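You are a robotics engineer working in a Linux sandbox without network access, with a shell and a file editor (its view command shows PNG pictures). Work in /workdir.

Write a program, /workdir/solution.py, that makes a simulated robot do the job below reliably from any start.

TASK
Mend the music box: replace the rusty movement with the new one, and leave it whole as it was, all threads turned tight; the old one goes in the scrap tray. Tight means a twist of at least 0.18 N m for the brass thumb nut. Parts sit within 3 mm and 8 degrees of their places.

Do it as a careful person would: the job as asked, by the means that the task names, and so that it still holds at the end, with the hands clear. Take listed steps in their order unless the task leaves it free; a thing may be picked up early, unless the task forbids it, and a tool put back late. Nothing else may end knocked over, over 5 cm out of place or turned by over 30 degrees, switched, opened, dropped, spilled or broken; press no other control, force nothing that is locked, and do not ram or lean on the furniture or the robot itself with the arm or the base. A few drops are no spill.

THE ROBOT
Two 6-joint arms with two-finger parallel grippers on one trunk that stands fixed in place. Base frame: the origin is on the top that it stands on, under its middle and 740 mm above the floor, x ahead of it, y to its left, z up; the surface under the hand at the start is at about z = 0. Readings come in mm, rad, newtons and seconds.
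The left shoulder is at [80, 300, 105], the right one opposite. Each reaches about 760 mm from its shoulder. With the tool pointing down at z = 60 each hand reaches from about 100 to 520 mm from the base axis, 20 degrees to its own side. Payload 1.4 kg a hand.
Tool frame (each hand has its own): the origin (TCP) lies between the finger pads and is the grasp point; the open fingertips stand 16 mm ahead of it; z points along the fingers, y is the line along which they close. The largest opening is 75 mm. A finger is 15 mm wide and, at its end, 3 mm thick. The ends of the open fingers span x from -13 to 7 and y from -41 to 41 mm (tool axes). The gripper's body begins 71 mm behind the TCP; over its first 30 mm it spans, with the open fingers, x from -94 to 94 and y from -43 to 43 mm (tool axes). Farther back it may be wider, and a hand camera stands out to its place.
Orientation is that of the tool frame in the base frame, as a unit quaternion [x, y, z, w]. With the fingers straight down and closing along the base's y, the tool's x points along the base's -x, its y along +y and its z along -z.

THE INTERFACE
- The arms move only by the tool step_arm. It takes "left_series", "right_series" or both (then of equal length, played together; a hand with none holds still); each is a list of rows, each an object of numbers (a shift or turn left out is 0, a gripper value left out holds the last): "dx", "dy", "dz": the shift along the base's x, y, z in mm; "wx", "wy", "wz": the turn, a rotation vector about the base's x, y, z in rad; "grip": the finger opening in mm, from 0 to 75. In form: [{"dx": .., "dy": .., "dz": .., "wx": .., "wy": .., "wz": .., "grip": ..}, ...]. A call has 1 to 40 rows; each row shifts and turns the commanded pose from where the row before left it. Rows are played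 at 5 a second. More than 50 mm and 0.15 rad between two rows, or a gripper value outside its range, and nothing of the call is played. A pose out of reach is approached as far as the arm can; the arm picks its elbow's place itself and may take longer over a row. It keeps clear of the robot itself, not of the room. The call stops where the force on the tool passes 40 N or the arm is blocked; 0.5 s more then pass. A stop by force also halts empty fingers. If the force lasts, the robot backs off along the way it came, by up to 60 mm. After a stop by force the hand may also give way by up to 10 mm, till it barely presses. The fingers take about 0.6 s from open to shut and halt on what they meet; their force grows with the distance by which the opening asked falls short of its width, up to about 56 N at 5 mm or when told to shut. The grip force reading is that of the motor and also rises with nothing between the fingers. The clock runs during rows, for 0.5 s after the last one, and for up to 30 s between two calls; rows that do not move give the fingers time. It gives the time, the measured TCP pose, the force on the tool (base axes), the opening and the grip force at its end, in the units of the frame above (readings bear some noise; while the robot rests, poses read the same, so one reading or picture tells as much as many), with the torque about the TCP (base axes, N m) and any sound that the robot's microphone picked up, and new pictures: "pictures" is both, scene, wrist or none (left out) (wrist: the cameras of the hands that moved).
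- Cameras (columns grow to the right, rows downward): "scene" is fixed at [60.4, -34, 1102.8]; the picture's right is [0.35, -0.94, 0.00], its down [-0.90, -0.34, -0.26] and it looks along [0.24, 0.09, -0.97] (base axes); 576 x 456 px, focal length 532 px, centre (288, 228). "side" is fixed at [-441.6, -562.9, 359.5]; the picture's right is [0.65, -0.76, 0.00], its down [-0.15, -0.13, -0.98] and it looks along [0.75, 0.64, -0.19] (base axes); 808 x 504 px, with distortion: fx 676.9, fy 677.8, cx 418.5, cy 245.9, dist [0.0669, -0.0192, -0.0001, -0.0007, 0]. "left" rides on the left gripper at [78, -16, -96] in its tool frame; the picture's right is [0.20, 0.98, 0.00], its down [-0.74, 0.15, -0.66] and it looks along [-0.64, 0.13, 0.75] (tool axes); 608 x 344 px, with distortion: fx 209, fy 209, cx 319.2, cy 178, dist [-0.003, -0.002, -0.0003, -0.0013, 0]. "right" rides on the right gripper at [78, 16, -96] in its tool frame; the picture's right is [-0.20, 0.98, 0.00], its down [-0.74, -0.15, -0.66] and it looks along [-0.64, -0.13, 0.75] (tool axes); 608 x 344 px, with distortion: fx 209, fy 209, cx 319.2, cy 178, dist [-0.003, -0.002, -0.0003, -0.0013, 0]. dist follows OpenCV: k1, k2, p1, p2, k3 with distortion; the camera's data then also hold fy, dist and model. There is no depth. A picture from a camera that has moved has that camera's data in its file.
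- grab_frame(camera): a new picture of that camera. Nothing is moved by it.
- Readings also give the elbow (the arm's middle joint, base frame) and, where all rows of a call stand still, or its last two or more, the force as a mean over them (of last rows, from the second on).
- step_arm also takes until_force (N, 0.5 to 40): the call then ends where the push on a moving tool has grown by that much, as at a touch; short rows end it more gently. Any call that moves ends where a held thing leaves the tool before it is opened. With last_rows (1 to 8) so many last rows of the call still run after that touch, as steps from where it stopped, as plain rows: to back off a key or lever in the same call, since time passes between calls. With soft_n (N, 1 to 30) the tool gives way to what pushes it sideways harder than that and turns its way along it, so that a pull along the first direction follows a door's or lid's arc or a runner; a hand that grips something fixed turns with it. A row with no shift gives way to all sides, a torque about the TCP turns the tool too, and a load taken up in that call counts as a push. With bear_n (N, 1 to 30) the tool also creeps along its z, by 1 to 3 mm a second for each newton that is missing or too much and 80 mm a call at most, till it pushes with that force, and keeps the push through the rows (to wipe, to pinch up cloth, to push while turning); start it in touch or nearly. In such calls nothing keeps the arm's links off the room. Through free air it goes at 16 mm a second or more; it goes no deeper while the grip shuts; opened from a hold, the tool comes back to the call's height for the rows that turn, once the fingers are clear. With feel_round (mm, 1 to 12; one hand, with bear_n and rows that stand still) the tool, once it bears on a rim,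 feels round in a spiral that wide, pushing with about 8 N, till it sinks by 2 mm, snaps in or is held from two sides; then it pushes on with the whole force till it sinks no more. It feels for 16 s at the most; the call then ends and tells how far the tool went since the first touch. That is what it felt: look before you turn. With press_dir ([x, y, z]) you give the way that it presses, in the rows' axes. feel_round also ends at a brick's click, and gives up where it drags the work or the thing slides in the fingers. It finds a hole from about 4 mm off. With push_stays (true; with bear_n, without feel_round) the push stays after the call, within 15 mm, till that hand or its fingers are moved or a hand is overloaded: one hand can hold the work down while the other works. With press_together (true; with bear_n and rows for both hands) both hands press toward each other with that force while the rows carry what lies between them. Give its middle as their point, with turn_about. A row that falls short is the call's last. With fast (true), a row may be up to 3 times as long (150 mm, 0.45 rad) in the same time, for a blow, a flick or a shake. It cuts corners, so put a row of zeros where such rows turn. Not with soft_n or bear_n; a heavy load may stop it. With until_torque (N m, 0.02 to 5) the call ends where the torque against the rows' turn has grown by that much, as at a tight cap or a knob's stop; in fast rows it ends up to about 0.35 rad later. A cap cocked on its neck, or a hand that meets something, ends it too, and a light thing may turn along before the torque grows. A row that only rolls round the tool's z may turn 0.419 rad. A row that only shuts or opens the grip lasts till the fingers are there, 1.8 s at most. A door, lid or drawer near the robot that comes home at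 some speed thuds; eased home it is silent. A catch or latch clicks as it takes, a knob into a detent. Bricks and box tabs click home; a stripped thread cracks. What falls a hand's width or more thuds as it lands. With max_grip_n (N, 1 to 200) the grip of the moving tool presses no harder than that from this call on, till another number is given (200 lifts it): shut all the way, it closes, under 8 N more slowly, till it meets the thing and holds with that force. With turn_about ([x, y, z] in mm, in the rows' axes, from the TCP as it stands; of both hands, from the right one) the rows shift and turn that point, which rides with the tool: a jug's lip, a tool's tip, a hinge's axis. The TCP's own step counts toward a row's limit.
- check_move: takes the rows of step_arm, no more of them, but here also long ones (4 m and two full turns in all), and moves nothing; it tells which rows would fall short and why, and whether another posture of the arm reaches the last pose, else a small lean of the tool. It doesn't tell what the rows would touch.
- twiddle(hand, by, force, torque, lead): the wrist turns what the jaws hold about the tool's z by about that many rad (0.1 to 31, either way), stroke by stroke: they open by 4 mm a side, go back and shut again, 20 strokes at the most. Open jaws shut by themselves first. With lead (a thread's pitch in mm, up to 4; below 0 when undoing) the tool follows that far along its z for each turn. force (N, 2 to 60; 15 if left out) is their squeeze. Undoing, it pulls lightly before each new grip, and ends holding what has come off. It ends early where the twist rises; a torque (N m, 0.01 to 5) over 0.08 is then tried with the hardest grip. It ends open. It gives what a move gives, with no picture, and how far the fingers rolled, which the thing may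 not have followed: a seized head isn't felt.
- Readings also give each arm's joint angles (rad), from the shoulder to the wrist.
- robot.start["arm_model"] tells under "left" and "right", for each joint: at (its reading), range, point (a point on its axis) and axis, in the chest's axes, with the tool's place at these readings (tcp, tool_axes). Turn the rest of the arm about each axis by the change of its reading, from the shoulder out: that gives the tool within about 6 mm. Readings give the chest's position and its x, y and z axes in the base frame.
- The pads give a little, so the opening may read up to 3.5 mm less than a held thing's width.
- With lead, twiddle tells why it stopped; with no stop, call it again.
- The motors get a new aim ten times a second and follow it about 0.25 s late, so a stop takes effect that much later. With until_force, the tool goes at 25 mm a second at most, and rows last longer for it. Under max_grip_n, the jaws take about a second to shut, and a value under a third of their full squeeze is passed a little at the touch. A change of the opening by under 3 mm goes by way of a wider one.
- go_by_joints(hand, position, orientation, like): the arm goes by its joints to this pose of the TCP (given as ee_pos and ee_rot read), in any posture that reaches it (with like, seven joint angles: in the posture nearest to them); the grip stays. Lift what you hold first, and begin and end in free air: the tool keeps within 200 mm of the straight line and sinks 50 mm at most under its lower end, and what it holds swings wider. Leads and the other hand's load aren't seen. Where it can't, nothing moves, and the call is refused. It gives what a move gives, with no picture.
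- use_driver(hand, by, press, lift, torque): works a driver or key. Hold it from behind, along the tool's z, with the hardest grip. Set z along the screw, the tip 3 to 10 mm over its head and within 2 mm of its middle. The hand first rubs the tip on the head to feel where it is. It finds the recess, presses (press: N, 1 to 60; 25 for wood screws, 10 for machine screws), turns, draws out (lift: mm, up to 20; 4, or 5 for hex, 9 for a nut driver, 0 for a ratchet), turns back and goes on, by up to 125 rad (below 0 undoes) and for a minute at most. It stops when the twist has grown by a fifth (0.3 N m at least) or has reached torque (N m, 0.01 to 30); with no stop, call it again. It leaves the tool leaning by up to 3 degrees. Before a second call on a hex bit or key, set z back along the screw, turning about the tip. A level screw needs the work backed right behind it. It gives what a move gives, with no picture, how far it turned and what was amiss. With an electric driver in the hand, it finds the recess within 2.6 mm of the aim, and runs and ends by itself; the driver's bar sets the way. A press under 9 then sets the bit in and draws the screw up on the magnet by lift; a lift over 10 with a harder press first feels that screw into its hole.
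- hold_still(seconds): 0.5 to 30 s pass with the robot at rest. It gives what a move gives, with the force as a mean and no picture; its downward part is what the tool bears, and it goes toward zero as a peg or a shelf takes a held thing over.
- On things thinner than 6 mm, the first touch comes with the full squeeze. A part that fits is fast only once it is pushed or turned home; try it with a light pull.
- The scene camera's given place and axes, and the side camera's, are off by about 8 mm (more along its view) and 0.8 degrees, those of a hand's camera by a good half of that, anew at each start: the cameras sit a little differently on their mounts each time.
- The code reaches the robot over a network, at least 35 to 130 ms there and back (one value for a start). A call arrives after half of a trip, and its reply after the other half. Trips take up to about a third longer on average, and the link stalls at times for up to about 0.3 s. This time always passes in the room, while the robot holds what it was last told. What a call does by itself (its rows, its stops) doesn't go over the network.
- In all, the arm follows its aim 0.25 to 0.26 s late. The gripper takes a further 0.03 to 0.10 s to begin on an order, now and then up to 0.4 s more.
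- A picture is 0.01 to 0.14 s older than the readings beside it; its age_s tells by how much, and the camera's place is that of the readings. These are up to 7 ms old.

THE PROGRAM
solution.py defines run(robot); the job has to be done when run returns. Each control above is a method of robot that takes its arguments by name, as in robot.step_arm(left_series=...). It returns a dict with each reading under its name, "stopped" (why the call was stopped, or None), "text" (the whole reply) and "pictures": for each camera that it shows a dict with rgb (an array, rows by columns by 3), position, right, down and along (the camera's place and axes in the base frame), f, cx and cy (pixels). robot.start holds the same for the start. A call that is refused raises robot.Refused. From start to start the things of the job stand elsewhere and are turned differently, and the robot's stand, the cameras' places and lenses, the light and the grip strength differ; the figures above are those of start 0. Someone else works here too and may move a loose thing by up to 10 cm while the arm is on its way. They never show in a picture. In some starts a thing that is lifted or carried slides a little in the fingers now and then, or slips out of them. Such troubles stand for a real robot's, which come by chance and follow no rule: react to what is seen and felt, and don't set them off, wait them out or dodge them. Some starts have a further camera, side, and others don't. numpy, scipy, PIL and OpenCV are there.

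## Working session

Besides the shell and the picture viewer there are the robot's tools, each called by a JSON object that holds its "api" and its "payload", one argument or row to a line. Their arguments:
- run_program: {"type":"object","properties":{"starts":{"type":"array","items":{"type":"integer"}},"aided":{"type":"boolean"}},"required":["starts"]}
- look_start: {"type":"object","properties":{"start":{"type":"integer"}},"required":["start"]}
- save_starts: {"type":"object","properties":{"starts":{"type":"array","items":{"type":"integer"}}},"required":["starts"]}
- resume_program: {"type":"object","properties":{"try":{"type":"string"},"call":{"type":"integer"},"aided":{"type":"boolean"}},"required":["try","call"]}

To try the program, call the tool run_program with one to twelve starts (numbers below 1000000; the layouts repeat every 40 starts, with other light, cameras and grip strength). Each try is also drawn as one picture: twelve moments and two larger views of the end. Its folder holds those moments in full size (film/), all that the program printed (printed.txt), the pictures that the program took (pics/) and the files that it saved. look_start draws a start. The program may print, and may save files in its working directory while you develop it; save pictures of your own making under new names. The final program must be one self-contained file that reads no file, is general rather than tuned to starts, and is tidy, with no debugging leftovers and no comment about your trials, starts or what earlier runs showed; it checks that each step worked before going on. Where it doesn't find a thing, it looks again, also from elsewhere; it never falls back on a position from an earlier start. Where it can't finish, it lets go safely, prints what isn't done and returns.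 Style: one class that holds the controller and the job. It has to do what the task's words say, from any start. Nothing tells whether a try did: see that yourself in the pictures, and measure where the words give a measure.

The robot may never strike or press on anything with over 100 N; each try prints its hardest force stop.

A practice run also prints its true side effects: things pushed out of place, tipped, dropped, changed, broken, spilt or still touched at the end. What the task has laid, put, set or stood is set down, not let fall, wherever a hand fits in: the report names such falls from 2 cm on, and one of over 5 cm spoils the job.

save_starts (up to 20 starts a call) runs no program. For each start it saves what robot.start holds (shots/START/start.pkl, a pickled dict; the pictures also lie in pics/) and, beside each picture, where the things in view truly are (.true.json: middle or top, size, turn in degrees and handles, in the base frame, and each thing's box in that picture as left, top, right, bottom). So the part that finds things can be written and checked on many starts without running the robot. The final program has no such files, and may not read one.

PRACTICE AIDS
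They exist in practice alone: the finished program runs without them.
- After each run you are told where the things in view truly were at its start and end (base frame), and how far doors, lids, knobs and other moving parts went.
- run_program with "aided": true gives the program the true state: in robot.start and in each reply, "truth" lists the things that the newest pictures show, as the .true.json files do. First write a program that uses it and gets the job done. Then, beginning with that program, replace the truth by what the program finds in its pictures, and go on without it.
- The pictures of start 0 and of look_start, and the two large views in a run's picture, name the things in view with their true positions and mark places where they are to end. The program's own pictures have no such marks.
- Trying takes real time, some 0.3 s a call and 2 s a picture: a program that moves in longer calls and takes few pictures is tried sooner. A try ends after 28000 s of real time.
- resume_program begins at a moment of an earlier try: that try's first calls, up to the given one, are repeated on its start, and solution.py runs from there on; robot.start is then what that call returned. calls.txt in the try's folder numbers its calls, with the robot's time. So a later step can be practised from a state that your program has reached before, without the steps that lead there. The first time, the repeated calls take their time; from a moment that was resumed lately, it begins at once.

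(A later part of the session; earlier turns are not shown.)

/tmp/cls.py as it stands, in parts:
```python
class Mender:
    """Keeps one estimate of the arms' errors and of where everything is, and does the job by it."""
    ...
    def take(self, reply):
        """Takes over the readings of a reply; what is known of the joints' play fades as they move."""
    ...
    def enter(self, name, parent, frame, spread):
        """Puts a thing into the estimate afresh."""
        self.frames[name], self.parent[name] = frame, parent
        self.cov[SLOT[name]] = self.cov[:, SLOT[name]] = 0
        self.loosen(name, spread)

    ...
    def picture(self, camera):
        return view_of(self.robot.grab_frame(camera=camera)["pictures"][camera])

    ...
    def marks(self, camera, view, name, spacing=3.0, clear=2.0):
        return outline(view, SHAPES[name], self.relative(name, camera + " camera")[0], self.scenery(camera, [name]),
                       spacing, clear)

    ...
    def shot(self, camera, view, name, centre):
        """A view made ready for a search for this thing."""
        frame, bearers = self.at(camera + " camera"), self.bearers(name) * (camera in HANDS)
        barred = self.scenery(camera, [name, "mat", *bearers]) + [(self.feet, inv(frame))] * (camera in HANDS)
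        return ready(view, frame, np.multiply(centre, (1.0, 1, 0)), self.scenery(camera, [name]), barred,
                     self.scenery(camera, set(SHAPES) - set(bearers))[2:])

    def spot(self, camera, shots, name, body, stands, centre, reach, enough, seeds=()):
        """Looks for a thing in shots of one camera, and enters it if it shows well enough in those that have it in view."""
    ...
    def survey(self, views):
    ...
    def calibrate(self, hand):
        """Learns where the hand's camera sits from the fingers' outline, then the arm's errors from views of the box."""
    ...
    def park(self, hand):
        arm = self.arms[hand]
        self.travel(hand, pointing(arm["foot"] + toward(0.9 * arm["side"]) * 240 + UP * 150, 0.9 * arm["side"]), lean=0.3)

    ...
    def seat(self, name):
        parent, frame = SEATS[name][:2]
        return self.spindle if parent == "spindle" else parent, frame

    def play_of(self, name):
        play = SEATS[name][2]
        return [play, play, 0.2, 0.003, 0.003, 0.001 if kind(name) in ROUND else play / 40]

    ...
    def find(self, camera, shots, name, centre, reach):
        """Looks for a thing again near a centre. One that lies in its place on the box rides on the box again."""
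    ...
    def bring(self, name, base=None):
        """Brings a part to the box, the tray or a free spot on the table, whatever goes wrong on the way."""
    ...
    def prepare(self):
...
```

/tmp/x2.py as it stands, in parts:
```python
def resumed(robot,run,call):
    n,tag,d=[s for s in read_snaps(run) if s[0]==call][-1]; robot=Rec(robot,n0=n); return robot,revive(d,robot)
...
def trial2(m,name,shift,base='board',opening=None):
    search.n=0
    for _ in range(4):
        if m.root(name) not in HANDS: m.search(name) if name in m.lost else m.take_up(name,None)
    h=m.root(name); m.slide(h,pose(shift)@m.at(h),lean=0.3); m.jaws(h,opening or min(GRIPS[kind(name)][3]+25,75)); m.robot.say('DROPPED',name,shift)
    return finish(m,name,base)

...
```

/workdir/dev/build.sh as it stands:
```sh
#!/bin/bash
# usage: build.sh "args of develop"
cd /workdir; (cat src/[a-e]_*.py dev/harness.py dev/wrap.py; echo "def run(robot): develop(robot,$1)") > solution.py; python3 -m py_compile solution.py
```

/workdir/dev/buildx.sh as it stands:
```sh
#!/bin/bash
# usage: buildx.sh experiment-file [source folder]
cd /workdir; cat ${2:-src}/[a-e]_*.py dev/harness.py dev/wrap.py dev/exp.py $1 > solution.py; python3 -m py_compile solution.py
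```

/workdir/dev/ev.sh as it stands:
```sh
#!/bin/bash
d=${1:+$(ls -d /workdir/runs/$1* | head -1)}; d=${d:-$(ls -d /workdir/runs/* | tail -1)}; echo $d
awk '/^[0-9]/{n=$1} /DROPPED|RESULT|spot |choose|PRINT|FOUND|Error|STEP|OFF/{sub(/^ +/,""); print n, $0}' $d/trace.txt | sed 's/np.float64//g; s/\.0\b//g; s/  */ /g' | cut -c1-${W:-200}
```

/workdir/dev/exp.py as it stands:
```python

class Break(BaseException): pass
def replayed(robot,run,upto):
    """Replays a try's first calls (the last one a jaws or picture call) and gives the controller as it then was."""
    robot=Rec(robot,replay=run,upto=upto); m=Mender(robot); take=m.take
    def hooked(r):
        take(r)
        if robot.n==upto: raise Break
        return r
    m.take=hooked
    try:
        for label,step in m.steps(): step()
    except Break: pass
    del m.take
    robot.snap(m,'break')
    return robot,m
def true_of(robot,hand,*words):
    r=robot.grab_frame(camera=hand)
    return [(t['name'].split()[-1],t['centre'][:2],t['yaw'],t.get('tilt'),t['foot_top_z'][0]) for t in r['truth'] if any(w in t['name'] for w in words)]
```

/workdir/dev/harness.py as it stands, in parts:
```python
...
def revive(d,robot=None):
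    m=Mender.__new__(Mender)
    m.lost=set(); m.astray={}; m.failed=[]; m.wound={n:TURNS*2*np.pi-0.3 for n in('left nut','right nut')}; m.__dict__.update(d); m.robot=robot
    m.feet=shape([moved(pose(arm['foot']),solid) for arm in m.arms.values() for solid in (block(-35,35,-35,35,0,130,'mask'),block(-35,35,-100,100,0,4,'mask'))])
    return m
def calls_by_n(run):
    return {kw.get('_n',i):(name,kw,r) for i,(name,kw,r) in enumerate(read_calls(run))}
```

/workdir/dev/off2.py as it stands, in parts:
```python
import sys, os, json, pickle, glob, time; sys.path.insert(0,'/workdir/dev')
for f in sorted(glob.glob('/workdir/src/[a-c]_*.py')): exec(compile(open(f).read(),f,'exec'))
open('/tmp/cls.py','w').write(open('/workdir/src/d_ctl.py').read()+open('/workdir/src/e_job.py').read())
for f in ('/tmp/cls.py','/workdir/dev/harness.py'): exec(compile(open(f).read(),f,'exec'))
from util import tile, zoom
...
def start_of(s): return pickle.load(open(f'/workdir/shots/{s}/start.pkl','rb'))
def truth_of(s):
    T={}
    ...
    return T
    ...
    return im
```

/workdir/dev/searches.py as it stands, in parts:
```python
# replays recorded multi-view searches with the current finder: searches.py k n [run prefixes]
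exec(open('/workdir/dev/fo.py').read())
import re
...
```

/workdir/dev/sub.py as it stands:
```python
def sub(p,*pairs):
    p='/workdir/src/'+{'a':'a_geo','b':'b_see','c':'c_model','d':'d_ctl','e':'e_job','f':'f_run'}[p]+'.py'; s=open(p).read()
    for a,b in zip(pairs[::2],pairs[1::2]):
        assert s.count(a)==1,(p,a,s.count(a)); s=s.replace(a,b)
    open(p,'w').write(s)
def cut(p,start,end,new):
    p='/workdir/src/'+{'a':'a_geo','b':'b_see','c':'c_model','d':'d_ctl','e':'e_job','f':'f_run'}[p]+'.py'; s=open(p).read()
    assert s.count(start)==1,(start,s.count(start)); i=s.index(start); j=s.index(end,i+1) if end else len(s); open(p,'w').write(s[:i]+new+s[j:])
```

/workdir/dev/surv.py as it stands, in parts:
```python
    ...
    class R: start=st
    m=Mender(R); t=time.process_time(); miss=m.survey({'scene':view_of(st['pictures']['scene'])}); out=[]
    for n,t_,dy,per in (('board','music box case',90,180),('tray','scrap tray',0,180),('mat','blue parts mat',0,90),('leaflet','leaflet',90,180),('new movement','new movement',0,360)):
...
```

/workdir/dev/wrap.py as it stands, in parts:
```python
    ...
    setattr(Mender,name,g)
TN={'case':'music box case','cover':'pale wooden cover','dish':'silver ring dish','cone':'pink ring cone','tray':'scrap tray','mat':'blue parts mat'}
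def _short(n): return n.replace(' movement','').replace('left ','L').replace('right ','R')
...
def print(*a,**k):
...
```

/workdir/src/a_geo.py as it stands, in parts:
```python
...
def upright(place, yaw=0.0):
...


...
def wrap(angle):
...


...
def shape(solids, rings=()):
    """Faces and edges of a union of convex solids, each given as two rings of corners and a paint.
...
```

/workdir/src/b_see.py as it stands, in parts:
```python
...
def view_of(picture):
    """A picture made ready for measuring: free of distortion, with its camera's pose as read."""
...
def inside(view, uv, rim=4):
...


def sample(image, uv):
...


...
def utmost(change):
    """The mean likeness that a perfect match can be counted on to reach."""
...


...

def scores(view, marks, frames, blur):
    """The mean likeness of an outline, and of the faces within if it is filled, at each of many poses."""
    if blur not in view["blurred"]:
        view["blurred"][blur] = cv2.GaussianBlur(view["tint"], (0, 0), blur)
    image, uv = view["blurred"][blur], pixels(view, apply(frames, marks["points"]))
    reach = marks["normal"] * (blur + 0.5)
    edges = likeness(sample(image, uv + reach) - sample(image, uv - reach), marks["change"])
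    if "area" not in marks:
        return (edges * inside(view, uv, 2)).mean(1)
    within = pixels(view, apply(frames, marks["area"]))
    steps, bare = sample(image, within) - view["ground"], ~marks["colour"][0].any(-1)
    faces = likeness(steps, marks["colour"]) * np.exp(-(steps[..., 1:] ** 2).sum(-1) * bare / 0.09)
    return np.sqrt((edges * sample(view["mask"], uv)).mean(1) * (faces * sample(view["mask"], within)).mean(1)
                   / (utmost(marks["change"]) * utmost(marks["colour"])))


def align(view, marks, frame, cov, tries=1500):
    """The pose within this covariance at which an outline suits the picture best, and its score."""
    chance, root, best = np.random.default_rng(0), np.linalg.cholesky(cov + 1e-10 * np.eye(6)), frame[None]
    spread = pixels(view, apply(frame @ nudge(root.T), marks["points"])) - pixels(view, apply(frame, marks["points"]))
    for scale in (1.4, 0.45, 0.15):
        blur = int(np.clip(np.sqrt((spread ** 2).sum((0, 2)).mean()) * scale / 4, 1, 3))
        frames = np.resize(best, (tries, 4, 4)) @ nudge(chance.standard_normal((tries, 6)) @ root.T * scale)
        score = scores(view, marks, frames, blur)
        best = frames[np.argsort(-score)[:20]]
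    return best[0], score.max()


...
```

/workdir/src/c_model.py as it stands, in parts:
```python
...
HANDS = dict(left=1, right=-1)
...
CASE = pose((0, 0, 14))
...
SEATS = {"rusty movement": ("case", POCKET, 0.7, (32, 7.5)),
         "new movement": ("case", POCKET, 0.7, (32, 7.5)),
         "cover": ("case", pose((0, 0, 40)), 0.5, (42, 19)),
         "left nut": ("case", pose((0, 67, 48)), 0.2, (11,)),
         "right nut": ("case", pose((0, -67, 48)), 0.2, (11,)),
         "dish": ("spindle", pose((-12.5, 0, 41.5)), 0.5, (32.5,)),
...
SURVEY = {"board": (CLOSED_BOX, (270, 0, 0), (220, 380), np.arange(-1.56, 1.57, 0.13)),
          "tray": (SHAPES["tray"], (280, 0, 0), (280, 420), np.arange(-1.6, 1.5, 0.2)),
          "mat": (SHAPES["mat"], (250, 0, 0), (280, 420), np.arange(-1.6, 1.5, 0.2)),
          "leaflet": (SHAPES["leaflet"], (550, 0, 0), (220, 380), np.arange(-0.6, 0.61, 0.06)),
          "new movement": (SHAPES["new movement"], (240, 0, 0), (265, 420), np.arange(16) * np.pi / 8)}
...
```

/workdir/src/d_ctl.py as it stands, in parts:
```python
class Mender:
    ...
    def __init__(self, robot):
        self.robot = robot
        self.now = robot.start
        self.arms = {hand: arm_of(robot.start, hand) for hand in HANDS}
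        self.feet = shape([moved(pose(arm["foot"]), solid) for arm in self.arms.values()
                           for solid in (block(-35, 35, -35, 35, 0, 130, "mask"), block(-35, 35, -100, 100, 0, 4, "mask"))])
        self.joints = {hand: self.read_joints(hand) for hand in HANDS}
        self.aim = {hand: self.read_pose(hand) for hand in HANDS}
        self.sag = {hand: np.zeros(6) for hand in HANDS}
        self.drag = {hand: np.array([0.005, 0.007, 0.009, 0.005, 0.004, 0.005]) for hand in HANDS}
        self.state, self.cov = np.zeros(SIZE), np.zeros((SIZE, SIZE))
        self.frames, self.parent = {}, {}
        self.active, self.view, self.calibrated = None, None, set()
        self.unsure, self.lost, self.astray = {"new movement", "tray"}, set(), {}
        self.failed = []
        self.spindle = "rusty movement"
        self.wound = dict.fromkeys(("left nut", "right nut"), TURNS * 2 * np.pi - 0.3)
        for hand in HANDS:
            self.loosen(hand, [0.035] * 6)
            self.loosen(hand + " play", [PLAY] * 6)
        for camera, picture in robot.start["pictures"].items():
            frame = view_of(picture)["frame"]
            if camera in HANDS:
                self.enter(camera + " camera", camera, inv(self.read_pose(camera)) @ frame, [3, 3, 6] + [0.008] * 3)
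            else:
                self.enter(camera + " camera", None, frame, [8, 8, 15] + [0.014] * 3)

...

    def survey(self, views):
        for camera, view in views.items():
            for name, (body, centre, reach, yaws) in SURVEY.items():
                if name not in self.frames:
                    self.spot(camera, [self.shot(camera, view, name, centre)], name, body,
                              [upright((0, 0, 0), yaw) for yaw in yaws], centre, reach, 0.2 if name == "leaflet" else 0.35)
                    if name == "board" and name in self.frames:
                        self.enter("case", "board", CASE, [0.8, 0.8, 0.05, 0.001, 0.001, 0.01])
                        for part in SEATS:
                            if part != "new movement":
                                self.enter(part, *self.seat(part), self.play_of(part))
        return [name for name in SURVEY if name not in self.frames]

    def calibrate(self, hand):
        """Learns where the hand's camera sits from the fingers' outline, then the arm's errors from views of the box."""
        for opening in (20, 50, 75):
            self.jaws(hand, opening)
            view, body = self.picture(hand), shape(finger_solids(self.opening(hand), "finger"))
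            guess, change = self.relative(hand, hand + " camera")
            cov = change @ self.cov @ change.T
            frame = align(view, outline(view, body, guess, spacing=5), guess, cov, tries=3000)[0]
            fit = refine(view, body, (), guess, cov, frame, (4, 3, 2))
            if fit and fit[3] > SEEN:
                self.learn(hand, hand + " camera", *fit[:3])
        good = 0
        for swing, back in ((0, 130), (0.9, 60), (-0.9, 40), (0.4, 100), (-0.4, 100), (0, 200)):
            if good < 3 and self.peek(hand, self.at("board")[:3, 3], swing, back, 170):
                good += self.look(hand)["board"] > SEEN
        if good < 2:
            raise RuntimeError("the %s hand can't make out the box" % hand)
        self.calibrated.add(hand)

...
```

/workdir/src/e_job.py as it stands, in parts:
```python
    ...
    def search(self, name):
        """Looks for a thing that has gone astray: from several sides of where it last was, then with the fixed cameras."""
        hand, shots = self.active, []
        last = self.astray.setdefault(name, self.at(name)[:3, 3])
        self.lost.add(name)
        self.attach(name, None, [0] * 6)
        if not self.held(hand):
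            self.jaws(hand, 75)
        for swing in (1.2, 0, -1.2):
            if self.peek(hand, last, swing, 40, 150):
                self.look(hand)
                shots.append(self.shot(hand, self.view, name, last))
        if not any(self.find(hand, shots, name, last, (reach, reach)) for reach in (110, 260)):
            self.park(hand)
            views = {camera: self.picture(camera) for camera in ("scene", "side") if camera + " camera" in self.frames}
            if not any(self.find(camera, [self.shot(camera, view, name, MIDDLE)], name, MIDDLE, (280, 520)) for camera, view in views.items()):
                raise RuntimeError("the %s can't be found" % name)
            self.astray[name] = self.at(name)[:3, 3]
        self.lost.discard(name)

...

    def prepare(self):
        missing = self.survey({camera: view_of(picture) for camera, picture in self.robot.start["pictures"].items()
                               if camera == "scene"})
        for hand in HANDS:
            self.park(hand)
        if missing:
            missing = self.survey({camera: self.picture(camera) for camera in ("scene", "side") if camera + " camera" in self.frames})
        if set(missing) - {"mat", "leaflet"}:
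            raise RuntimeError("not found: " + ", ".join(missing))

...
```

View /workdir/v/a.png

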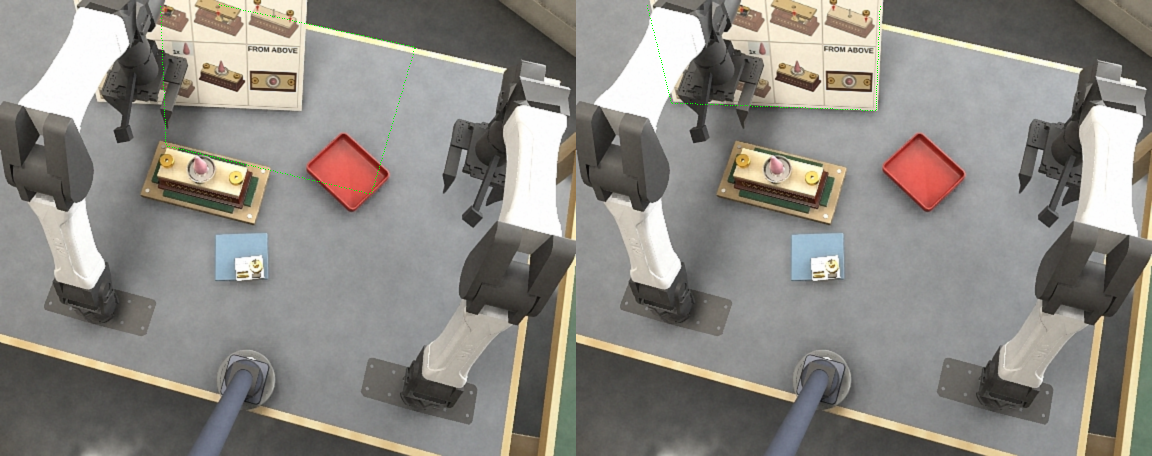

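```bash
cd /workdir; python3 - <<'EOF'
import sys; sys.path.insert(0,'/workdir/dev')
from sub import *
cut('d','''    def survey(self, views):''','''    def calibrate(self, hand):''','''    def survey(self, camera, view, names):
        """Looks for these things all over the table, and gives those that it didn't find."""
        missing = []
        for name in names:
            body, centre, reach, yaws = SURVEY[name]
            if not self.spot(camera, [self.shot(camera, view, name, centre)], name, body,
                             [upright((0, 0, 0), yaw) for yaw in yaws], centre, reach, 0.2 if name == "leaflet" else 0.35):
                missing.append(name)
            elif name == "board":
                self.enter("case", "board", CASE, [0.8, 0.8, 0.05, 0.001, 0.001, 0.01])
                for part in SEATS:
                    if part != "new movement":
                        self.enter(part, *self.seat(part), self.play_of(part))
        return missing

''')
cut('e','''    def prepare(self):''','''        if set(missing) - {"mat", "leaflet"}:''','''    def prepare(self):
        """Finds what the hands have to avoid, takes them out of the view, and then finds everything."""
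        missing = self.survey("scene", view_of(self.robot.start["pictures"]["scene"]), ["board", "leaflet"])
        missing = [name for name in SURVEY if name != "board" or name in missing]
        for hand in HANDS:
            self.park(hand)
        for camera in self.fixed:
            missing = missing and self.survey(camera, self.picture(camera), missing)
''')
sub('e','''for camera in ("scene", "side") if camera + " camera" in self.frames}''','''for camera in self.fixed}''')
sub('d','''        self.frames, self.parent = {}, {}
''','''        self.frames, self.parent = {}, {}
        self.fixed = [camera for camera in ("scene", "side") if camera in robot.start["pictures"]]
''')
s=open('/workdir/dev/harness.py').read().replace("m.lost=set(); m.astray={};","m.fixed=[c for c in ('scene','side') if c+' camera' in d['frames']]; m.lost=set(); m.astray={};"); open('/workdir/dev/harness.py','w').write(s)
s=open('/workdir/dev/wrap.py').read().replace("TN={'case':'music box case',","TN={'board':'music box case','case':'music box case',"); open('/workdir/dev/wrap.py','w').write(s)
EOF
dev/build.sh "stop=1"
```

```text
(no output)
```

{"api": "run_program", "payload": {
  "starts": [1036,1016,1031,1025,1033,1023],
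  "aided": true
}}

```text
start 1036: the program ran to its end; ended at 46 s after 4 calls; force stops 0; side effects: none; picture: runs/039_start1036/film.png
truly, at the start (base frame, mm): new movement middle [195.0, 51.0, 42.0], turned 111.0 degrees; pale wooden cover middle [340.0, 180.0, 58.0], turned -90.0 degrees; silver ring dish middle [340.0, 180.0, 70.0], turned -90.0 degrees; pink ring cone middle [340.0, 180.0, 103.0], turned -90.0 degrees; brass thumb nut middle [340.0, 247.0, 69.0], turned -90.0 degrees; brass thumb nut middle [340.0, 113.0, 69.0], turned -90.0 degrees; music scrap top [430.0, -83.0, 4.0], turned -121.0 degrees; music box case middle [340.0, 180.0, 44.0], turned -90.0 degrees; leaflet middle [591.0, 263.0, 133.0], turned -78.0 degrees; scrap tray middle [430.0, -83.0, 11.0], turned -121.0 degrees; blue parts mat middle [214.0, 72.0, 2.0], turned -74.0 degrees
truly, at the end (base frame, mm): new movement middle [195.0, 51.0, 42.0], turned 111.0 degrees; pale wooden cover middle [340.0, 180.0, 58.0], turned -90.0 degrees; silver ring dish middle [340.0, 180.0, 70.0], turned -90.0 degrees; pink ring cone middle [340.0, 180.0, 103.0], turned -90.0 degrees; brass thumb nut middle [340.0, 247.0, 69.0], turned -90.0 degrees; brass thumb nut middle [340.0, 113.0, 69.0], turned -90.0 degrees; music scrap top [430.0, -83.0, 4.0], turned -121.0 degrees; music box case middle [340.0, 180.0, 44.0], turned -90.0 degrees; blue parts mat middle [214.0, 72.0, 2.0], turned -74.0 degrees; leaflet middle [591.0, 263.0, 133.0], turned -78.0 degrees
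FAILED find the things

start 1016: the program ran to its end; ended at 18 s after 3 calls; force stops 0; side effects: none; picture: runs/039_start1016/film.png
truly, at the start (base frame, mm): new movement middle [138.0, -131.0, 40.0], turned 81.0 degrees; pale wooden cover middle [240.0, 80.0, 58.0], turned -90.0 degrees; silver ring dish middle [240.0, 80.0, 70.0], turned -90.0 degrees; pink ring cone middle [240.0, 80.0, 103.0], turned -90.0 degrees; brass thumb nut middle [240.0, 147.0, 69.0], turned -90.0 degrees; brass thumb nut middle [240.0, 13.0, 69.0], turned -90.0 degrees; music scrap top [352.0, -156.0, 4.0], turned -116.0 degrees; scrap tray middle [352.0, -156.0, 11.0], turned -116.0 degrees; leaflet middle [442.0, 162.0, 133.0], turned -87.0 degrees; music box case middle [240.0, 80.0, 44.0], turned -90.0 degrees; blue parts mat middle [199.0, -150.0, 2.0], turned -96.0 degrees
truly, at the end (base frame, mm): new movement middle [138.0, -131.0, 40.0], turned 81.0 degrees; pale wooden cover middle [240.0, 80.0, 58.0], turned -90.0 degrees; silver ring dish middle [240.0, 80.0, 70.0], turned -90.0 degrees; pink ring cone middle [240.0, 80.0, 103.0], turned -90.0 degrees; brass thumb nut middle [240.0, 147.0, 69.0], turned -90.0 degrees; brass thumb nut middle [240.0, 13.0, 69.0], turned -90.0 degrees; music scrap top [352.0, -156.0, 4.0], turned -116.0 degrees; blue parts mat middle [199.0, -150.0, 2.0], turned -96.0 degrees; scrap tray middle [352.0, -156.0, 11.0], turned -116.0 degrees; leaflet middle [442.0, 162.0, 133.0], turned -87.0 degrees; music box case middle [240.0, 80.0, 44.0], turned -90.0 degrees

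start 1031: the program ran to its end; ended at 12 s after 3 calls; force stops 0; side effects: none; picture: runs/039_start1031/film.png
truly, at the start (base frame, mm): new movement middle [9.0, -158.0, 37.0], turned -133.0 degrees; pale wooden cover middle [240.0, 80.0, 58.0], turned -90.0 degrees; silver ring dish middle [240.0, 80.0, 70.0], turned -90.0 degrees; pink ring cone middle [240.0, 80.0, 103.0], turned -90.0 degrees; brass thumb nut middle [240.0, 147.0, 69.0], turned -90.0 degrees; brass thumb nut middle [240.0, 13.0, 69.0], turned -90.0 degrees; music scrap top [334.0, -140.0, 4.0], turned -114.0 degrees; leaflet middle [449.0, 205.0, 133.0], turned -90.0 degrees; scrap tray middle [334.0, -140.0, 11.0], turned -114.0 degrees; music box case middle [240.0, 80.0, 44.0], turned -90.0 degrees; blue parts mat middle [190.0, -130.0, 3.0], turned -90.0 degrees
truly, at the end (base frame, mm): new movement middle [9.0, -158.0, 37.0], turned -133.0 degrees; pale wooden cover middle [240.0, 80.0, 58.0], turned -90.0 degrees; silver ring dish middle [240.0, 80.0, 70.0], turned -90.0 degrees; pink ring cone middle [240.0, 80.0, 103.0], turned -90.0 degrees; brass thumb nut middle [240.0, 147.0, 69.0], turned -90.0 degrees; brass thumb nut middle [240.0, 13.0, 69.0], turned -90.0 degrees; music scrap top [334.0, -140.0, 4.0], turned -114.0 degrees; leaflet middle [449.0, 205.0, 133.0], turned -90.0 degrees; blue parts mat middle [190.0, -130.0, 3.0], turned -90.0 degrees; scrap tray middle [334.0, -140.0, 11.0], turned -114.0 degrees; music box case middle [240.0, 80.0, 44.0], turned -90.0 degrees

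start 1025: the program ran to its end; ended at 13 s after 3 calls; force stops 0; side effects: none; picture: runs/039_start1025/film.png
truly, at the start (base frame, mm): new movement middle [116.0, 141.0, 37.0], turned 50.0 degrees; pale wooden cover middle [240.0, 130.0, 58.0], turned -90.0 degrees; silver ring dish middle [240.0, 130.0, 70.0], turned -90.0 degrees; pink ring cone middle [240.0, 130.0, 103.0], turned -90.0 degrees; brass thumb nut middle [240.0, 197.0, 69.0], turned -90.0 degrees; brass thumb nut middle [240.0, 63.0, 69.0], turned -90.0 degrees; music scrap top [373.0, -127.0, 4.0], turned -107.0 degrees; leaflet middle [472.0, 242.0, 133.0], turned -105.0 degrees; music box case middle [240.0, 130.0, 44.0], turned -90.0 degrees; scrap tray middle [373.0, -127.0, 11.0], turned -107.0 degrees; blue parts mat middle [190.0, -80.0, 3.0], turned -90.0 degrees; white stock tub middle [568.0, -694.0, 35.0], turned -90.0 degrees
truly, at the end (base frame, mm): new movement middle [116.0, 141.0, 37.0], turned 50.0 degrees; pale wooden cover middle [240.0, 130.0, 58.0], turned -90.0 degrees; silver ring dish middle [240.0, 130.0, 70.0], turned -90.0 degrees; pink ring cone middle [240.0, 130.0, 103.0], turned -90.0 degrees; brass thumb nut middle [240.0, 197.0, 69.0], turned -90.0 degrees; brass thumb nut middle [240.0, 63.0, 69.0], turned -90.0 degrees; music scrap top [373.0, -127.0, 4.0], turned -107.0 degrees; leaflet middle [472.0, 242.0, 133.0], turned -105.0 degrees; music box case middle [240.0, 130.0, 44.0], turned -90.0 degrees; scrap tray middle [373.0, -127.0, 11.0], turned -107.0 degrees; blue parts mat middle [190.0, -80.0, 3.0], turned -90.0 degrees

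start 1033: the program ran to its end; ended at 13 s after 3 calls; force stops 0; side effects: none; picture: runs/039_start1033/film.png
truly, at the start (base frame, mm): new movement middle [29.0, -130.0, 37.0], turned 17.0 degrees; pale wooden cover middle [190.0, 130.0, 58.0], turned -90.0 degrees; silver ring dish middle [190.0, 130.0, 70.0], turned -90.0 degrees; pink ring cone middle [190.0, 130.0, 103.0], turned -90.0 degrees; brass thumb nut middle [190.0, 197.0, 69.0], turned -90.0 degrees; brass thumb nut middle [190.0, 63.0, 69.0], turned -90.0 degrees; music scrap top [365.0, -69.0, 4.0], turned -81.0 degrees; leaflet middle [470.0, 241.0, 133.0], turned -90.0 degrees; music box case middle [190.0, 130.0, 44.0], turned -90.0 degrees; scrap tray middle [365.0, -69.0, 11.0], turned -81.0 degrees; blue parts mat middle [140.0, -80.0, 3.0], turned -90.0 degrees; white stock tub middle [518.0, -694.0, 35.0], turned -90.0 degrees
truly, at the end (base frame, mm): new movement middle [29.0, -130.0, 37.0], turned 17.0 degrees; pale wooden cover middle [190.0, 130.0, 58.0], turned -90.0 degrees; silver ring dish middle [190.0, 130.0, 70.0], turned -90.0 degrees; pink ring cone middle [190.0, 130.0, 103.0], turned -90.0 degrees; brass thumb nut middle [190.0, 197.0, 69.0], turned -90.0 degrees; brass thumb nut middle [190.0, 63.0, 69.0], turned -90.0 degrees; music scrap top [365.0, -69.0, 4.0], turned -81.0 degrees; leaflet middle [470.0, 241.0, 133.0], turned -90.0 degrees; music box case middle [190.0, 130.0, 44.0], turned -90.0 degrees; pink stock tub middle [512.0, -762.0, 35.0], turned -90.0 degrees; blue parts mat middle [140.0, -80.0, 3.0], turned -90.0 degrees

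start 1023: the program ran to its end; ended at 13 s after 3 calls; force stops 0; side effects: none; picture: runs/039_start1023/film.png
truly, at the start (base frame, mm): new movement middle [181.0, -188.0, 37.0], turned -5.0 degrees; pale wooden cover middle [340.0, -20.0, 58.0], turned -90.0 degrees; silver ring dish middle [340.0, -20.0, 70.0], turned -90.0 degrees; pink ring cone middle [340.0, -20.0, 103.0], turned -90.0 degrees; brass thumb nut middle [340.0, 47.0, 69.0], turned -90.0 degrees; brass thumb nut middle [340.0, -87.0, 69.0], turned -90.0 degrees; music scrap top [411.0, -278.0, 4.0], turned -86.0 degrees; scrap tray middle [411.0, -278.0, 11.0], turned -86.0 degrees; blue parts mat middle [290.0, -230.0, 3.0], turned -90.0 degrees; music box case middle [340.0, -20.0, 44.0], turned -90.0 degrees; leaflet middle [609.0, -75.0, 133.0], turned -94.0 degrees
truly, at the end (base frame, mm): new movement middle [181.0, -188.0, 37.0], turned -5.0 degrees; pale wooden cover middle [340.0, -20.0, 58.0], turned -90.0 degrees; silver ring dish middle [340.0, -20.0, 70.0], turned -90.0 degrees; pink ring cone middle [340.0, -20.0, 103.0], turned -90.0 degrees; brass thumb nut middle [340.0, 47.0, 69.0], turned -90.0 degrees; brass thumb nut middle [340.0, -87.0, 69.0], turned -90.0 degrees; music scrap top [411.0, -278.0, 4.0], turned -86.0 degrees; blue parts mat middle [290.0, -230.0, 3.0], turned -90.0 degrees; scrap tray middle [411.0, -278.0, 11.0], turned -86.0 degrees
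```

```bash
cd /workdir; for d in runs/039*; do echo $d; grep -a "spot \|Error" $d/trace.txt | sed 's/\.0\b//g; s/  */ /g; s/tilt 0//; s/cpu [0-9]*//' | cut -c1-130; done
```

```text
runs/039_start1016
 spot scene board True top 0.61,0.34/0 0.61,0.34/0  [228. 78. 0.] 0  truth []
 spot scene leaflet True top 0.31,0.67/0 0.31,0.67/0  [429. 162. -0.] 3  truth []
 spot scene tray True top 0.75,0.36/0 0.79,0.30/0  [ 338. -153. 0.] -114  truth [([352, -156, 11], -116, 0)]
 spot scene mat True top 0.61,0.34/0 0.59,0.34/0  [ 186. -148. 0.] 84  truth [([199, -150, 2], -96, 0)]
 spot scene leaflet True top 0.34,0.56/0 0.34,0.56/0  [431. 160. 0.] 3  truth [([442, 162, 133], -87, 0)]
 spot scene new movement True top 0.64,0.51/0 0.61,0.53/0  [ 131. -130. 0.] 80  truth [([138, -131, 40], 81, 8)]
runs/039_start1023
 spot scene board True top 0.65,0.47/0 0.65,0.47/0  [340. -29. 0.] -0  truth []
 spot scene leaflet True top 0.61,0.55/0 0.61,0.55/0  [606. -82. 0.] -4  truth []
 spot scene tray True top 0.86,0.39/0 0.86,0.39/0  [ 411. -286. 0.] -87  truth [([411, -278, 11], -86, 0)]
 spot scene mat True top 0.69,0.34/0 0.67,0.35/0  [ 289. -238. -0.] -90  truth [([290, -230, 3], -90, 0)]
 spot scene leaflet True top 0.62,0.54/0 0.62,0.53/0  [607. -84. 0.] -4  truth []
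 spot scene new movement True top 0.61,0.57/0 0.63,0.54/0  [ 181. -198. -0.] -5  truth [([181, -188, 37], -5, 0)]
runs/039_start1025
 spot scene board True top 0.60,0.47/0 0.60,0.47/0  [230. 134. 0.] 1  truth []
 spot scene leaflet True top 0.55,0.69/0 0.55,0.69/0  [461. 250. -0.] -13  truth []
 spot scene tray True top 0.83,0.39/0 0.82,0.40/0  [ 368. -120. -0.] 74  truth [([373, -127, 11], -107, 0)]
 spot scene mat True top 0.68,0.32/0 0.67,0.32/0  [184. -77. 0.] -88  truth [([190, -80, 3], -90, 0)]
 spot scene leaflet True top 0.63,0.70/0 0.62,0.70/0  [460. 250. -0.] -14  truth [([472, 242, 133], -105, 0)]
 spot scene new movement True top 0.71,0.64/0 0.71,0.63/0  [105. 143. 0.] 52  truth [([116, 141, 37], 50, 0)]
runs/039_start1031
 spot scene board True top 0.65,0.58/0 0.64,0.57/0  [253. 70. 0.] -2  truth []
 spot scene leaflet True top 0.24,0.67/0 0.24,0.66/0  [462. 191. 0.] -0  truth []
 spot scene tray True top 0.87,0.52/0 0.86,0.52/0  [ 344. -152. 0.] 66  truth [([334, -140, 11], -114, 0)]
 spot scene mat True top 0.68,0.41/0 0.68,0.41/0  [ 200. -140. -0.] -91  truth [([190, -130, 3], -90, 0)]
 spot scene leaflet True top 0.37,0.60/0 0.36,0.61/0  [464. 193. -0.] -0  truth [([449, 205, 133], -90, 0)]
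 spot scene new movement True top 0.68,0.72/0 0.68,0.71/0  [ 19. -167. 0.] -135  truth [([9, -158, 37], -133, 0)]
runs/039_start1033
 spot scene board True top 0.68,0.53/0 0.67,0.53/0  [217. 132. 0.] 0  truth []
 spot scene leaflet False top 0.20,0.78/0 0.20,0.78/0  truth []
 spot scene tray True top 0.87,0.43/0 0.85,0.43/0  [394. -66. 0.] -82  truth []
 spot scene mat True top 0.68,0.39/0 0.68,0.39/0  [167. -79. -0.] -90  truth [([140, -80, 3], -90, 0)]
 spot scene leaflet True top 0.31,0.62/0 0.31,0.61/0  [501. 245. 0.] 1  truth [([470, 241, 133], -90, 0)]
 spot scene new movement True top 0.74,0.71/0 0.74,0.68/0  [ 56. -128. 0.] 16  truth [([29, -130, 37], 17, 0)]
runs/039_start1036
 spot scene board True top 0.67,0.51/0 0.66,0.50/0  [340. 176. -0.] -0  truth []
 spot scene leaflet True top 0.25,0.75/0 0.25,0.75/0  [494. 70. -0.] -0  truth []
 spot scene tray False top 0.32,0.55/0 0.33,0.52/0  truth []
 spot scene mat True top 0.53,0.35/0 0.53,0.35/0  [215. 70. -0.] -74  truth [([214, 72, 2], -74, 0)]
 spot scene leaflet True top 0.38,0.75/0 0.38,0.75/0  [594. 258. -0.] 12  truth [([591, 263, 133], -78, 0)]
 spot scene new movement True top 0.62,0.38/0 0.63,0.36/0  [197. 50. -0.] 112  truth [([195, 51, 42], 111, 0)]
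 spot side tray False top 0.03,0.00/0 0.03,0.00/0  truth []
 raise RuntimeError("not found: " + ", ".join(missing))
RuntimeError: not found: tray
```

```bash
cd /workdir; export OMP_NUM_THREADS=1 OPENBLAS_NUM_THREADS=1; python3 - <<'EOF'
import sys; sys.path.insert(0,'/workdir/dev')
from sub import *
sub('e','''            self.park(hand)
        for camera in self.fixed:
            missing =''','''            self.park(hand)
        self.frames.pop("leaflet", None)
        for camera in self.fixed:
            missing =''')
cut('b','''    return np.sqrt((edges * sample(view["mask"], uv)).mean(1)''','''

def align(''','''    return np.sqrt(mean_shown(view, edges, uv) * mean_shown(view, faces, within) / (utmost(marks["change"]) * utmost(marks["colour"])))
''')
sub('b','''def scores(view, marks, frames, blur):''','''def mean_shown(view, values, uv):
    """Means over the points that lie in the picture, where masked ones count as nothing."""
    shown = inside(view, uv, 2)
    return (values * shown * sample(view["mask"], uv)).sum(1) / np.maximum(shown.sum(1), 0.6 * shown.shape[1])


def scores(view, marks, frames, blur):''')
EOF
cat > /tmp/f.py <<'EOF'
exec(open('/workdir/dev/off2.py').read())
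G=[]; _max=max
def max(*a,**k):
    if 'key' in k and isinstance(a[0],list) and a[0][0][1] is None: G[:]=a[0][1:]
    return _max(*a,**k)
for s in sys.argv[1:]:
    if '_' in s: st=calls_by_n(s)[0][2]; T=truth_of(int(s.split('start')[1])%40)
    else: st=start_of(s); T=truth_of(s)
    m=Mender(type('R',(),dict(start=st))); v=view_of(st['pictures']['scene']); L=T['leaflet']
    m.survey('scene',v,['leaflet']); e=lambda f: np.linalg.norm(f[:2,3]-L['centre'][:2])
    print(s[-4:],'%.2f/%.2f'%(_max([q for q,f in G if e(f)<45] or [0]),_max([q for q,f in G if e(f)>70] or [0])),end='; ',flush=True)
EOF
(python3 /tmp/f.py $(seq 0 19) 039_start1036 039_start1033 > /tmp/s0.txt 2>&1 & python3 /tmp/f.py $(seq 20 39) 039_start1031 039_start1016 > /tmp/s1.txt 2>&1; wait); cat /tmp/s0.txt /tmp/s1.txt
```

```text
0 0.46/0.13; 1 0.20/0.14; 2 0.39/0.09; 3 0.46/0.00; 4 0.33/0.16; 5 0.46/0.21; 6 0.35/0.15; 7 0.42/0.00; 8 0.47/0.13; 9 0.41/0.15; 10 0.47/0.19; 11 0.44/0.13; 12 0.42/0.00; 13 0.38/0.17; 14 0.34/0.07; 15 0.35/0.11; 16 0.34/0.12; 17 0.35/0.12; 18 0.42/0.19; 19 0.37/0.12; 1036 0.18/0.09; 1033 0.00/0.09; 20 0.58/0.19; 21 0.34/0.13; 22 0.35/0.15; 23 0.52/0.13; 24 0.48/0.16; 25 0.44/0.13; 26 0.40/0.10; 27 0.47/0.15; 28 0.40/0.18; 29 0.51/0.13; 30 0.40/0.00; 31 0.46/0.12; 32 0.38/0.20; 33 0.53/0.00; 34 0.41/0.20; 35 0.53/0.22; 36 0.32/0.12; 37 0.41/0.14; 38 0.33/0.11; 39 0.46/0.12; 1031 0.23/0.08; 1016 0.38/0.00; 
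```

```bash
cd /workdir; export OMP_NUM_THREADS=1 OPENBLAS_NUM_THREADS=1; sed -i "s|m.survey({'scene':view_of(st\['pictures'\]\['scene'\])})|m.survey('scene',view_of(st['pictures']['scene']),SURVEY)|" dev/surv.py; cat > /tmp/f.py <<'EOF'
exec(open('/workdir/dev/off2.py').read())
G=[]; _max=max
def max(*a,**k):
    if 'key' in k and isinstance(a[0],list) and a[0][0][1] is None: G.append(a[0][1:])
    return _max(*a,**k)
for s in sys.argv[1:]:
    C=calls_by_n(s); T=truth_of(int(s.split('start')[1])%40); m=Mender(type('R',(),dict(start=C[0][2]))); G.clear()
    m.survey('scene',view_of(C[0][2]['pictures']['scene']),['board']); m.take(C[2][2]); miss=m.survey('scene',view_of(C[3][2]['pictures']['scene']),list(SURVEY)[1:])
    out=[]
    for g,n in zip(G,['music box case','scrap tray','blue parts mat','leaflet','new movement']):
        e=lambda f: np.linalg.norm(f[:2,3]-T[n]['centre'][:2]); out.append('%.2f/%.2f'%(_max([q for q,f in g if e(f)<45] or [0]),_max([q for q,f in g if e(f)>60] or [0])))
    print(s,miss,*out,flush=True)
EOF
(python3 /tmp/f.py 039_start1036 039_start1033 039_start1025 > /tmp/s0.txt 2>&1; python3 dev/surv.py $(seq 0 9) >> /tmp/s0.txt 2>&1) & (python3 /tmp/f.py 039_start1031 039_start1016 039_start1023 > /tmp/s1.txt 2>&1; python3 dev/surv.py $(seq 30 39) >> /tmp/s1.txt 2>&1); wait; cat /tmp/s0.txt /tmp/s1.txt
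```

```text
039_start1036 [] 0.54/0.00 0.61/0.00 0.34/0.00 0.65/0.00 0.42/0.00
039_start1033 [] 0.57/0.00 0.63/0.00 0.47/0.00 0.48/0.00 0.75/0.27
039_start1025 [] 0.46/0.00 0.58/0.00 0.42/0.00 0.63/0.00 0.67/0.00
cpu 319.51836995
039_start1031 [] 0.57/0.00 0.71/0.00 0.48/0.00 0.51/0.00 0.69/0.18
039_start1016 [] 0.39/0.00 0.49/0.00 0.39/0.00 0.43/0.00 0.52/0.14
039_start1023 [] 0.50/0.00 0.59/0.00 0.44/0.00 0.54/0.17 0.53/0.00
31 missing [] off ['new movement 13 179']
cpu 311.551337375
```

```bash
cd /workdir; cat > /tmp/x.py <<'EOF'

def run(robot):
    robot,m=resumed(robot,'024_start50',171)
    for name,shift in (('cover',(0,0,0)),('cover',(6,6,8)),('cover',(-22,15,12))):
        if not trial2(m,name,shift): return
    m.bring('cover')
    for name,shift in (('rusty movement',(0,0,3)),('rusty movement',(8,8,12)),('rusty movement',(-25,20,20))):
        if not trial2(m,name,shift): return
EOF
cat dev/dx.py /tmp/x.py > /tmp/x2.py; dev/buildx.sh /tmp/x2.py
```

```text
(no output)
```

{"api": "resume_program", "payload": {
  "try": "024_start50",
  "call": 171,
  "aided": true
}}

```text
start 50: the program ran to its end; ended at 2287 s after 577 calls; force stops 0; side effects: none; picture: runs/040_start50/film.png
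truly, at the start (base frame, mm): new movement middle [39.0, -130.0, 37.0], turned -5.0 degrees; pale wooden cover middle [240.0, 30.0, 58.0], turned -90.0 degrees; silver ring dish middle [240.0, 30.0, 70.0], turned -90.0 degrees; pink ring cone middle [240.0, 30.0, 103.0], turned -90.0 degrees; brass thumb nut middle [240.0, 97.0, 69.0], turned -90.0 degrees; brass thumb nut middle [240.0, -37.0, 69.0], turned -90.0 degrees; music scrap top [390.0, -193.0, 4.0], turned -118.0 degrees; scrap tray middle [390.0, -193.0, 11.0], turned -118.0 degrees; leaflet middle [479.0, 164.0, 133.0], turned -100.0 degrees; blue parts mat middle [190.0, -180.0, 3.0], turned -90.0 degrees; music box case middle [240.0, 30.0, 44.0], turned -90.0 degrees
truly, at the end (base frame, mm): new movement middle [39.0, -130.0, 37.0], turned -5.0 degrees; pale wooden cover middle [276.0, 441.0, 4.0], turned 22.0 degrees; silver ring dish middle [321.0, 270.0, 6.0], turned 158.0 degrees; pink ring cone middle [294.0, 199.0, 28.0], turned 131.0 degrees; brass thumb nut middle [296.0, 347.0, 7.0], turned -37.0 degrees; brass thumb nut middle [348.0, 396.0, 7.0], turned -59.0 degrees; rusty movement middle [240.0, 65.0, 63.0], turned -97.0 degrees; music scrap top [390.0, -193.0, 4.0], turned -118.0 degrees; blue parts mat middle [190.0, -180.0, 3.0], turned -90.0 degrees; scrap tray middle [390.0, -193.0, 11.0], turned -118.0 degrees; leaflet middle [479.0, 164.0, 133.0], turned -100.0 degrees
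Trying again: the fingers didn't close on the rusty movement
Trying again: the rusty movement doesn't go in
Trying again: the rusty movement can't be found
Trying again: the rusty movement can't be found
Trying again: the rusty movement can't be found
Trying again: the rusty movement can't be found
```

```bash
cd /workdir; W=170 dev/ev.sh | uniq -f1 | head -60
```

```text
/workdir/runs/040_start50
 choose cover left yaw -1.56 lean 0.00
183 DROPPED cover (0, 0, 0)
190 spot left cover True top 0.69,0.77/1 0.67,0.79/1 cpu 90 [229. 31. 59.] 0 tilt 1 truth [([239, 30, 58], -90, 0)]
190 FOUND cover on case
190 choose cover left yaw -1.57 lean 0.00
223 RESULT cover [([240, 31, 58], -91, 0, 54)] t 92 cpu 92
223 choose cover left yaw -1.57 lean 0.00
236 DROPPED cover (6, 6, 8)
243 spot left cover True top 0.72,0.74/24 0.71,0.73/24 cpu 178 [309. 58. 11.] 2 tilt 24 truth [([319, 59, 16], -88, 24)]
243 FOUND cover on None
245 spot left cover True top 0.63,0.74/25 0.61,0.69/26 cpu 182 [308. 59. 11.] 2 tilt 25 truth [([319, 59, 16], -88, 24)]
247 PRINT drawn out cover True
254 spot left cover True top 0.72,0.76/16 0.73,0.73/16 cpu 236 [314. 66. 3.] -0 tilt 12 truth [([323, 69, 12], -90, 16)]
254 FOUND cover on None
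256 spot left cover True top 0.69,0.71/14 0.63,0.56/20 cpu 242 [314. 69. 4.] 0 tilt 14 truth [([323, 69, 12], -90, 16)]
258 PRINT drawn out cover True
265 spot left cover True top 0.65,0.84/17 0.62,0.85/17 cpu 293 [310. 109. 10.] 2 tilt 16 truth [([321, 108, 12], -89, 17)]
265 FOUND cover on None
278 choose cover right yaw 1.54 lean 0.25
280 spot right cover True top 0.70,0.76/19 0.64,0.79/16 cpu 297 [314. 112. 8.] 2 tilt 16 truth [([321, 108, 12], -89, 17)]
291 free spot [110. 100. 0.] 0.05
299 choose cover left yaw -1.52 lean 0.00
330 RESULT cover [([239, 31, 58], -90, 0, 54)] t 275 cpu 207
330 choose cover left yaw -1.55 lean 0.00
342 DROPPED cover (-22, 15, 12)
349 spot left cover True top 0.71,0.88/25 0.72,0.87/26 cpu 384 [164. 45. 16.] 2 tilt 28 truth [([164, 43, 16], -90, 25)]
349 FOUND cover on None
351 choose cover right yaw 1.61 lean 0.00
353 spot right cover False top 0.34,0.15/18 0.40,0.05/16 cpu 387 truth [([127, 88, 4], -88, 0)]
360 spot right cover True top 0.86,0.79/0 0.85,0.79/0 cpu 449 [120. 89. -0.] 3 tilt 0 truth [([127, 88, 4], -88, 0)]
360 FOUND cover on None
362 choose cover left yaw -1.51 lean 0.00
364 spot left cover True top 0.87,0.85/0 0.87,0.85/0 cpu 451 [121. 89. -0.] 3 tilt 0 truth [([127, 88, 4], -88, 0)]
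394 RESULT cover [([240, 30, 58], -91, 0, 54)] t 162 cpu 148
394 choose cover left yaw -1.56 lean 0.00
404 free spot [260. 450. 0.] 1.98
410 choose rusty movement left yaw -2.86 lean 0.00
421 DROPPED rusty movement (0, 0, 3)
428 spot left rusty movement True top 0.41,0.34/4 0.40,0.36/4 cpu 630 [232. 14. 26.] -88 tilt 4 truth [([239, 17, 59], -90, 0)]
428 FOUND rusty movement on None
428 choose rusty movement left yaw 0.04 lean 0.00
430 spot left rusty movement False top 0.31,0.21/3 0.31,0.21/2 cpu 636 truth [([239, 17, 59], -90, 0)]
437 spot left rusty movement True top 0.43,0.42/4 0.43,0.40/6 cpu 802 [238. 14. 27.] -88 tilt 6 truth [([239, 17, 59], -90, 0)]
437 FOUND rusty movement on None
437 choose rusty movement left yaw -0.22 lean 0.00
439 spot left rusty movement True top 0.35,0.22/7 0.29,0.22/1 cpu 810 [238. 14. 25.] -88 tilt 7 truth [([239, 17, 59], -90, 0)]
446 spot left rusty movement True top 0.42,0.44/5 0.44,0.31/5 cpu 998 [234. 14. 32.] -90 tilt 5 truth [([239, 17, 59], -90, 0)]
446 FOUND rusty movement on None
446 choose rusty movement left yaw 0.01 lean 0.00
448 spot left rusty movement True top 0.35,0.28/5 0.31,0.18/27 cpu 1006 [233. 16. 34.] -86 tilt 5 truth [([239, 17, 59], -90, 0)]
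450 choose rusty movement left yaw 0.04 lean 0.00
452 spot left rusty movement False top 0.38,0.14/6 0.35,0.13/8 cpu 1013 truth [([239, 17, 59], -90, 0)]
459 spot left rusty movement True top 0.41,0.38/6 0.41,0.37/4 cpu 1212 [234. 14. 31.] -85 tilt 4 truth [([239, 17, 59], -90, 0)]
459 FOUND rusty movement on None
459 choose rusty movement left yaw 0.08 lean 0.00
461 spot left rusty movement True top 0.35,0.24/4 0.30,0.21/27 cpu 1219 [249. 19. 26.] -76 tilt 7 truth [([239, 17, 59], -90, 0)]
468 spot left rusty movement True top 0.41,0.47/5 0.41,0.41/6 cpu 1410 [235. 14. 33.] -87 tilt 6 truth [([239, 17, 59], -90, 0)]
468 FOUND rusty movement on None
468 choose rusty movement left yaw 0.07 lean 0.00
```

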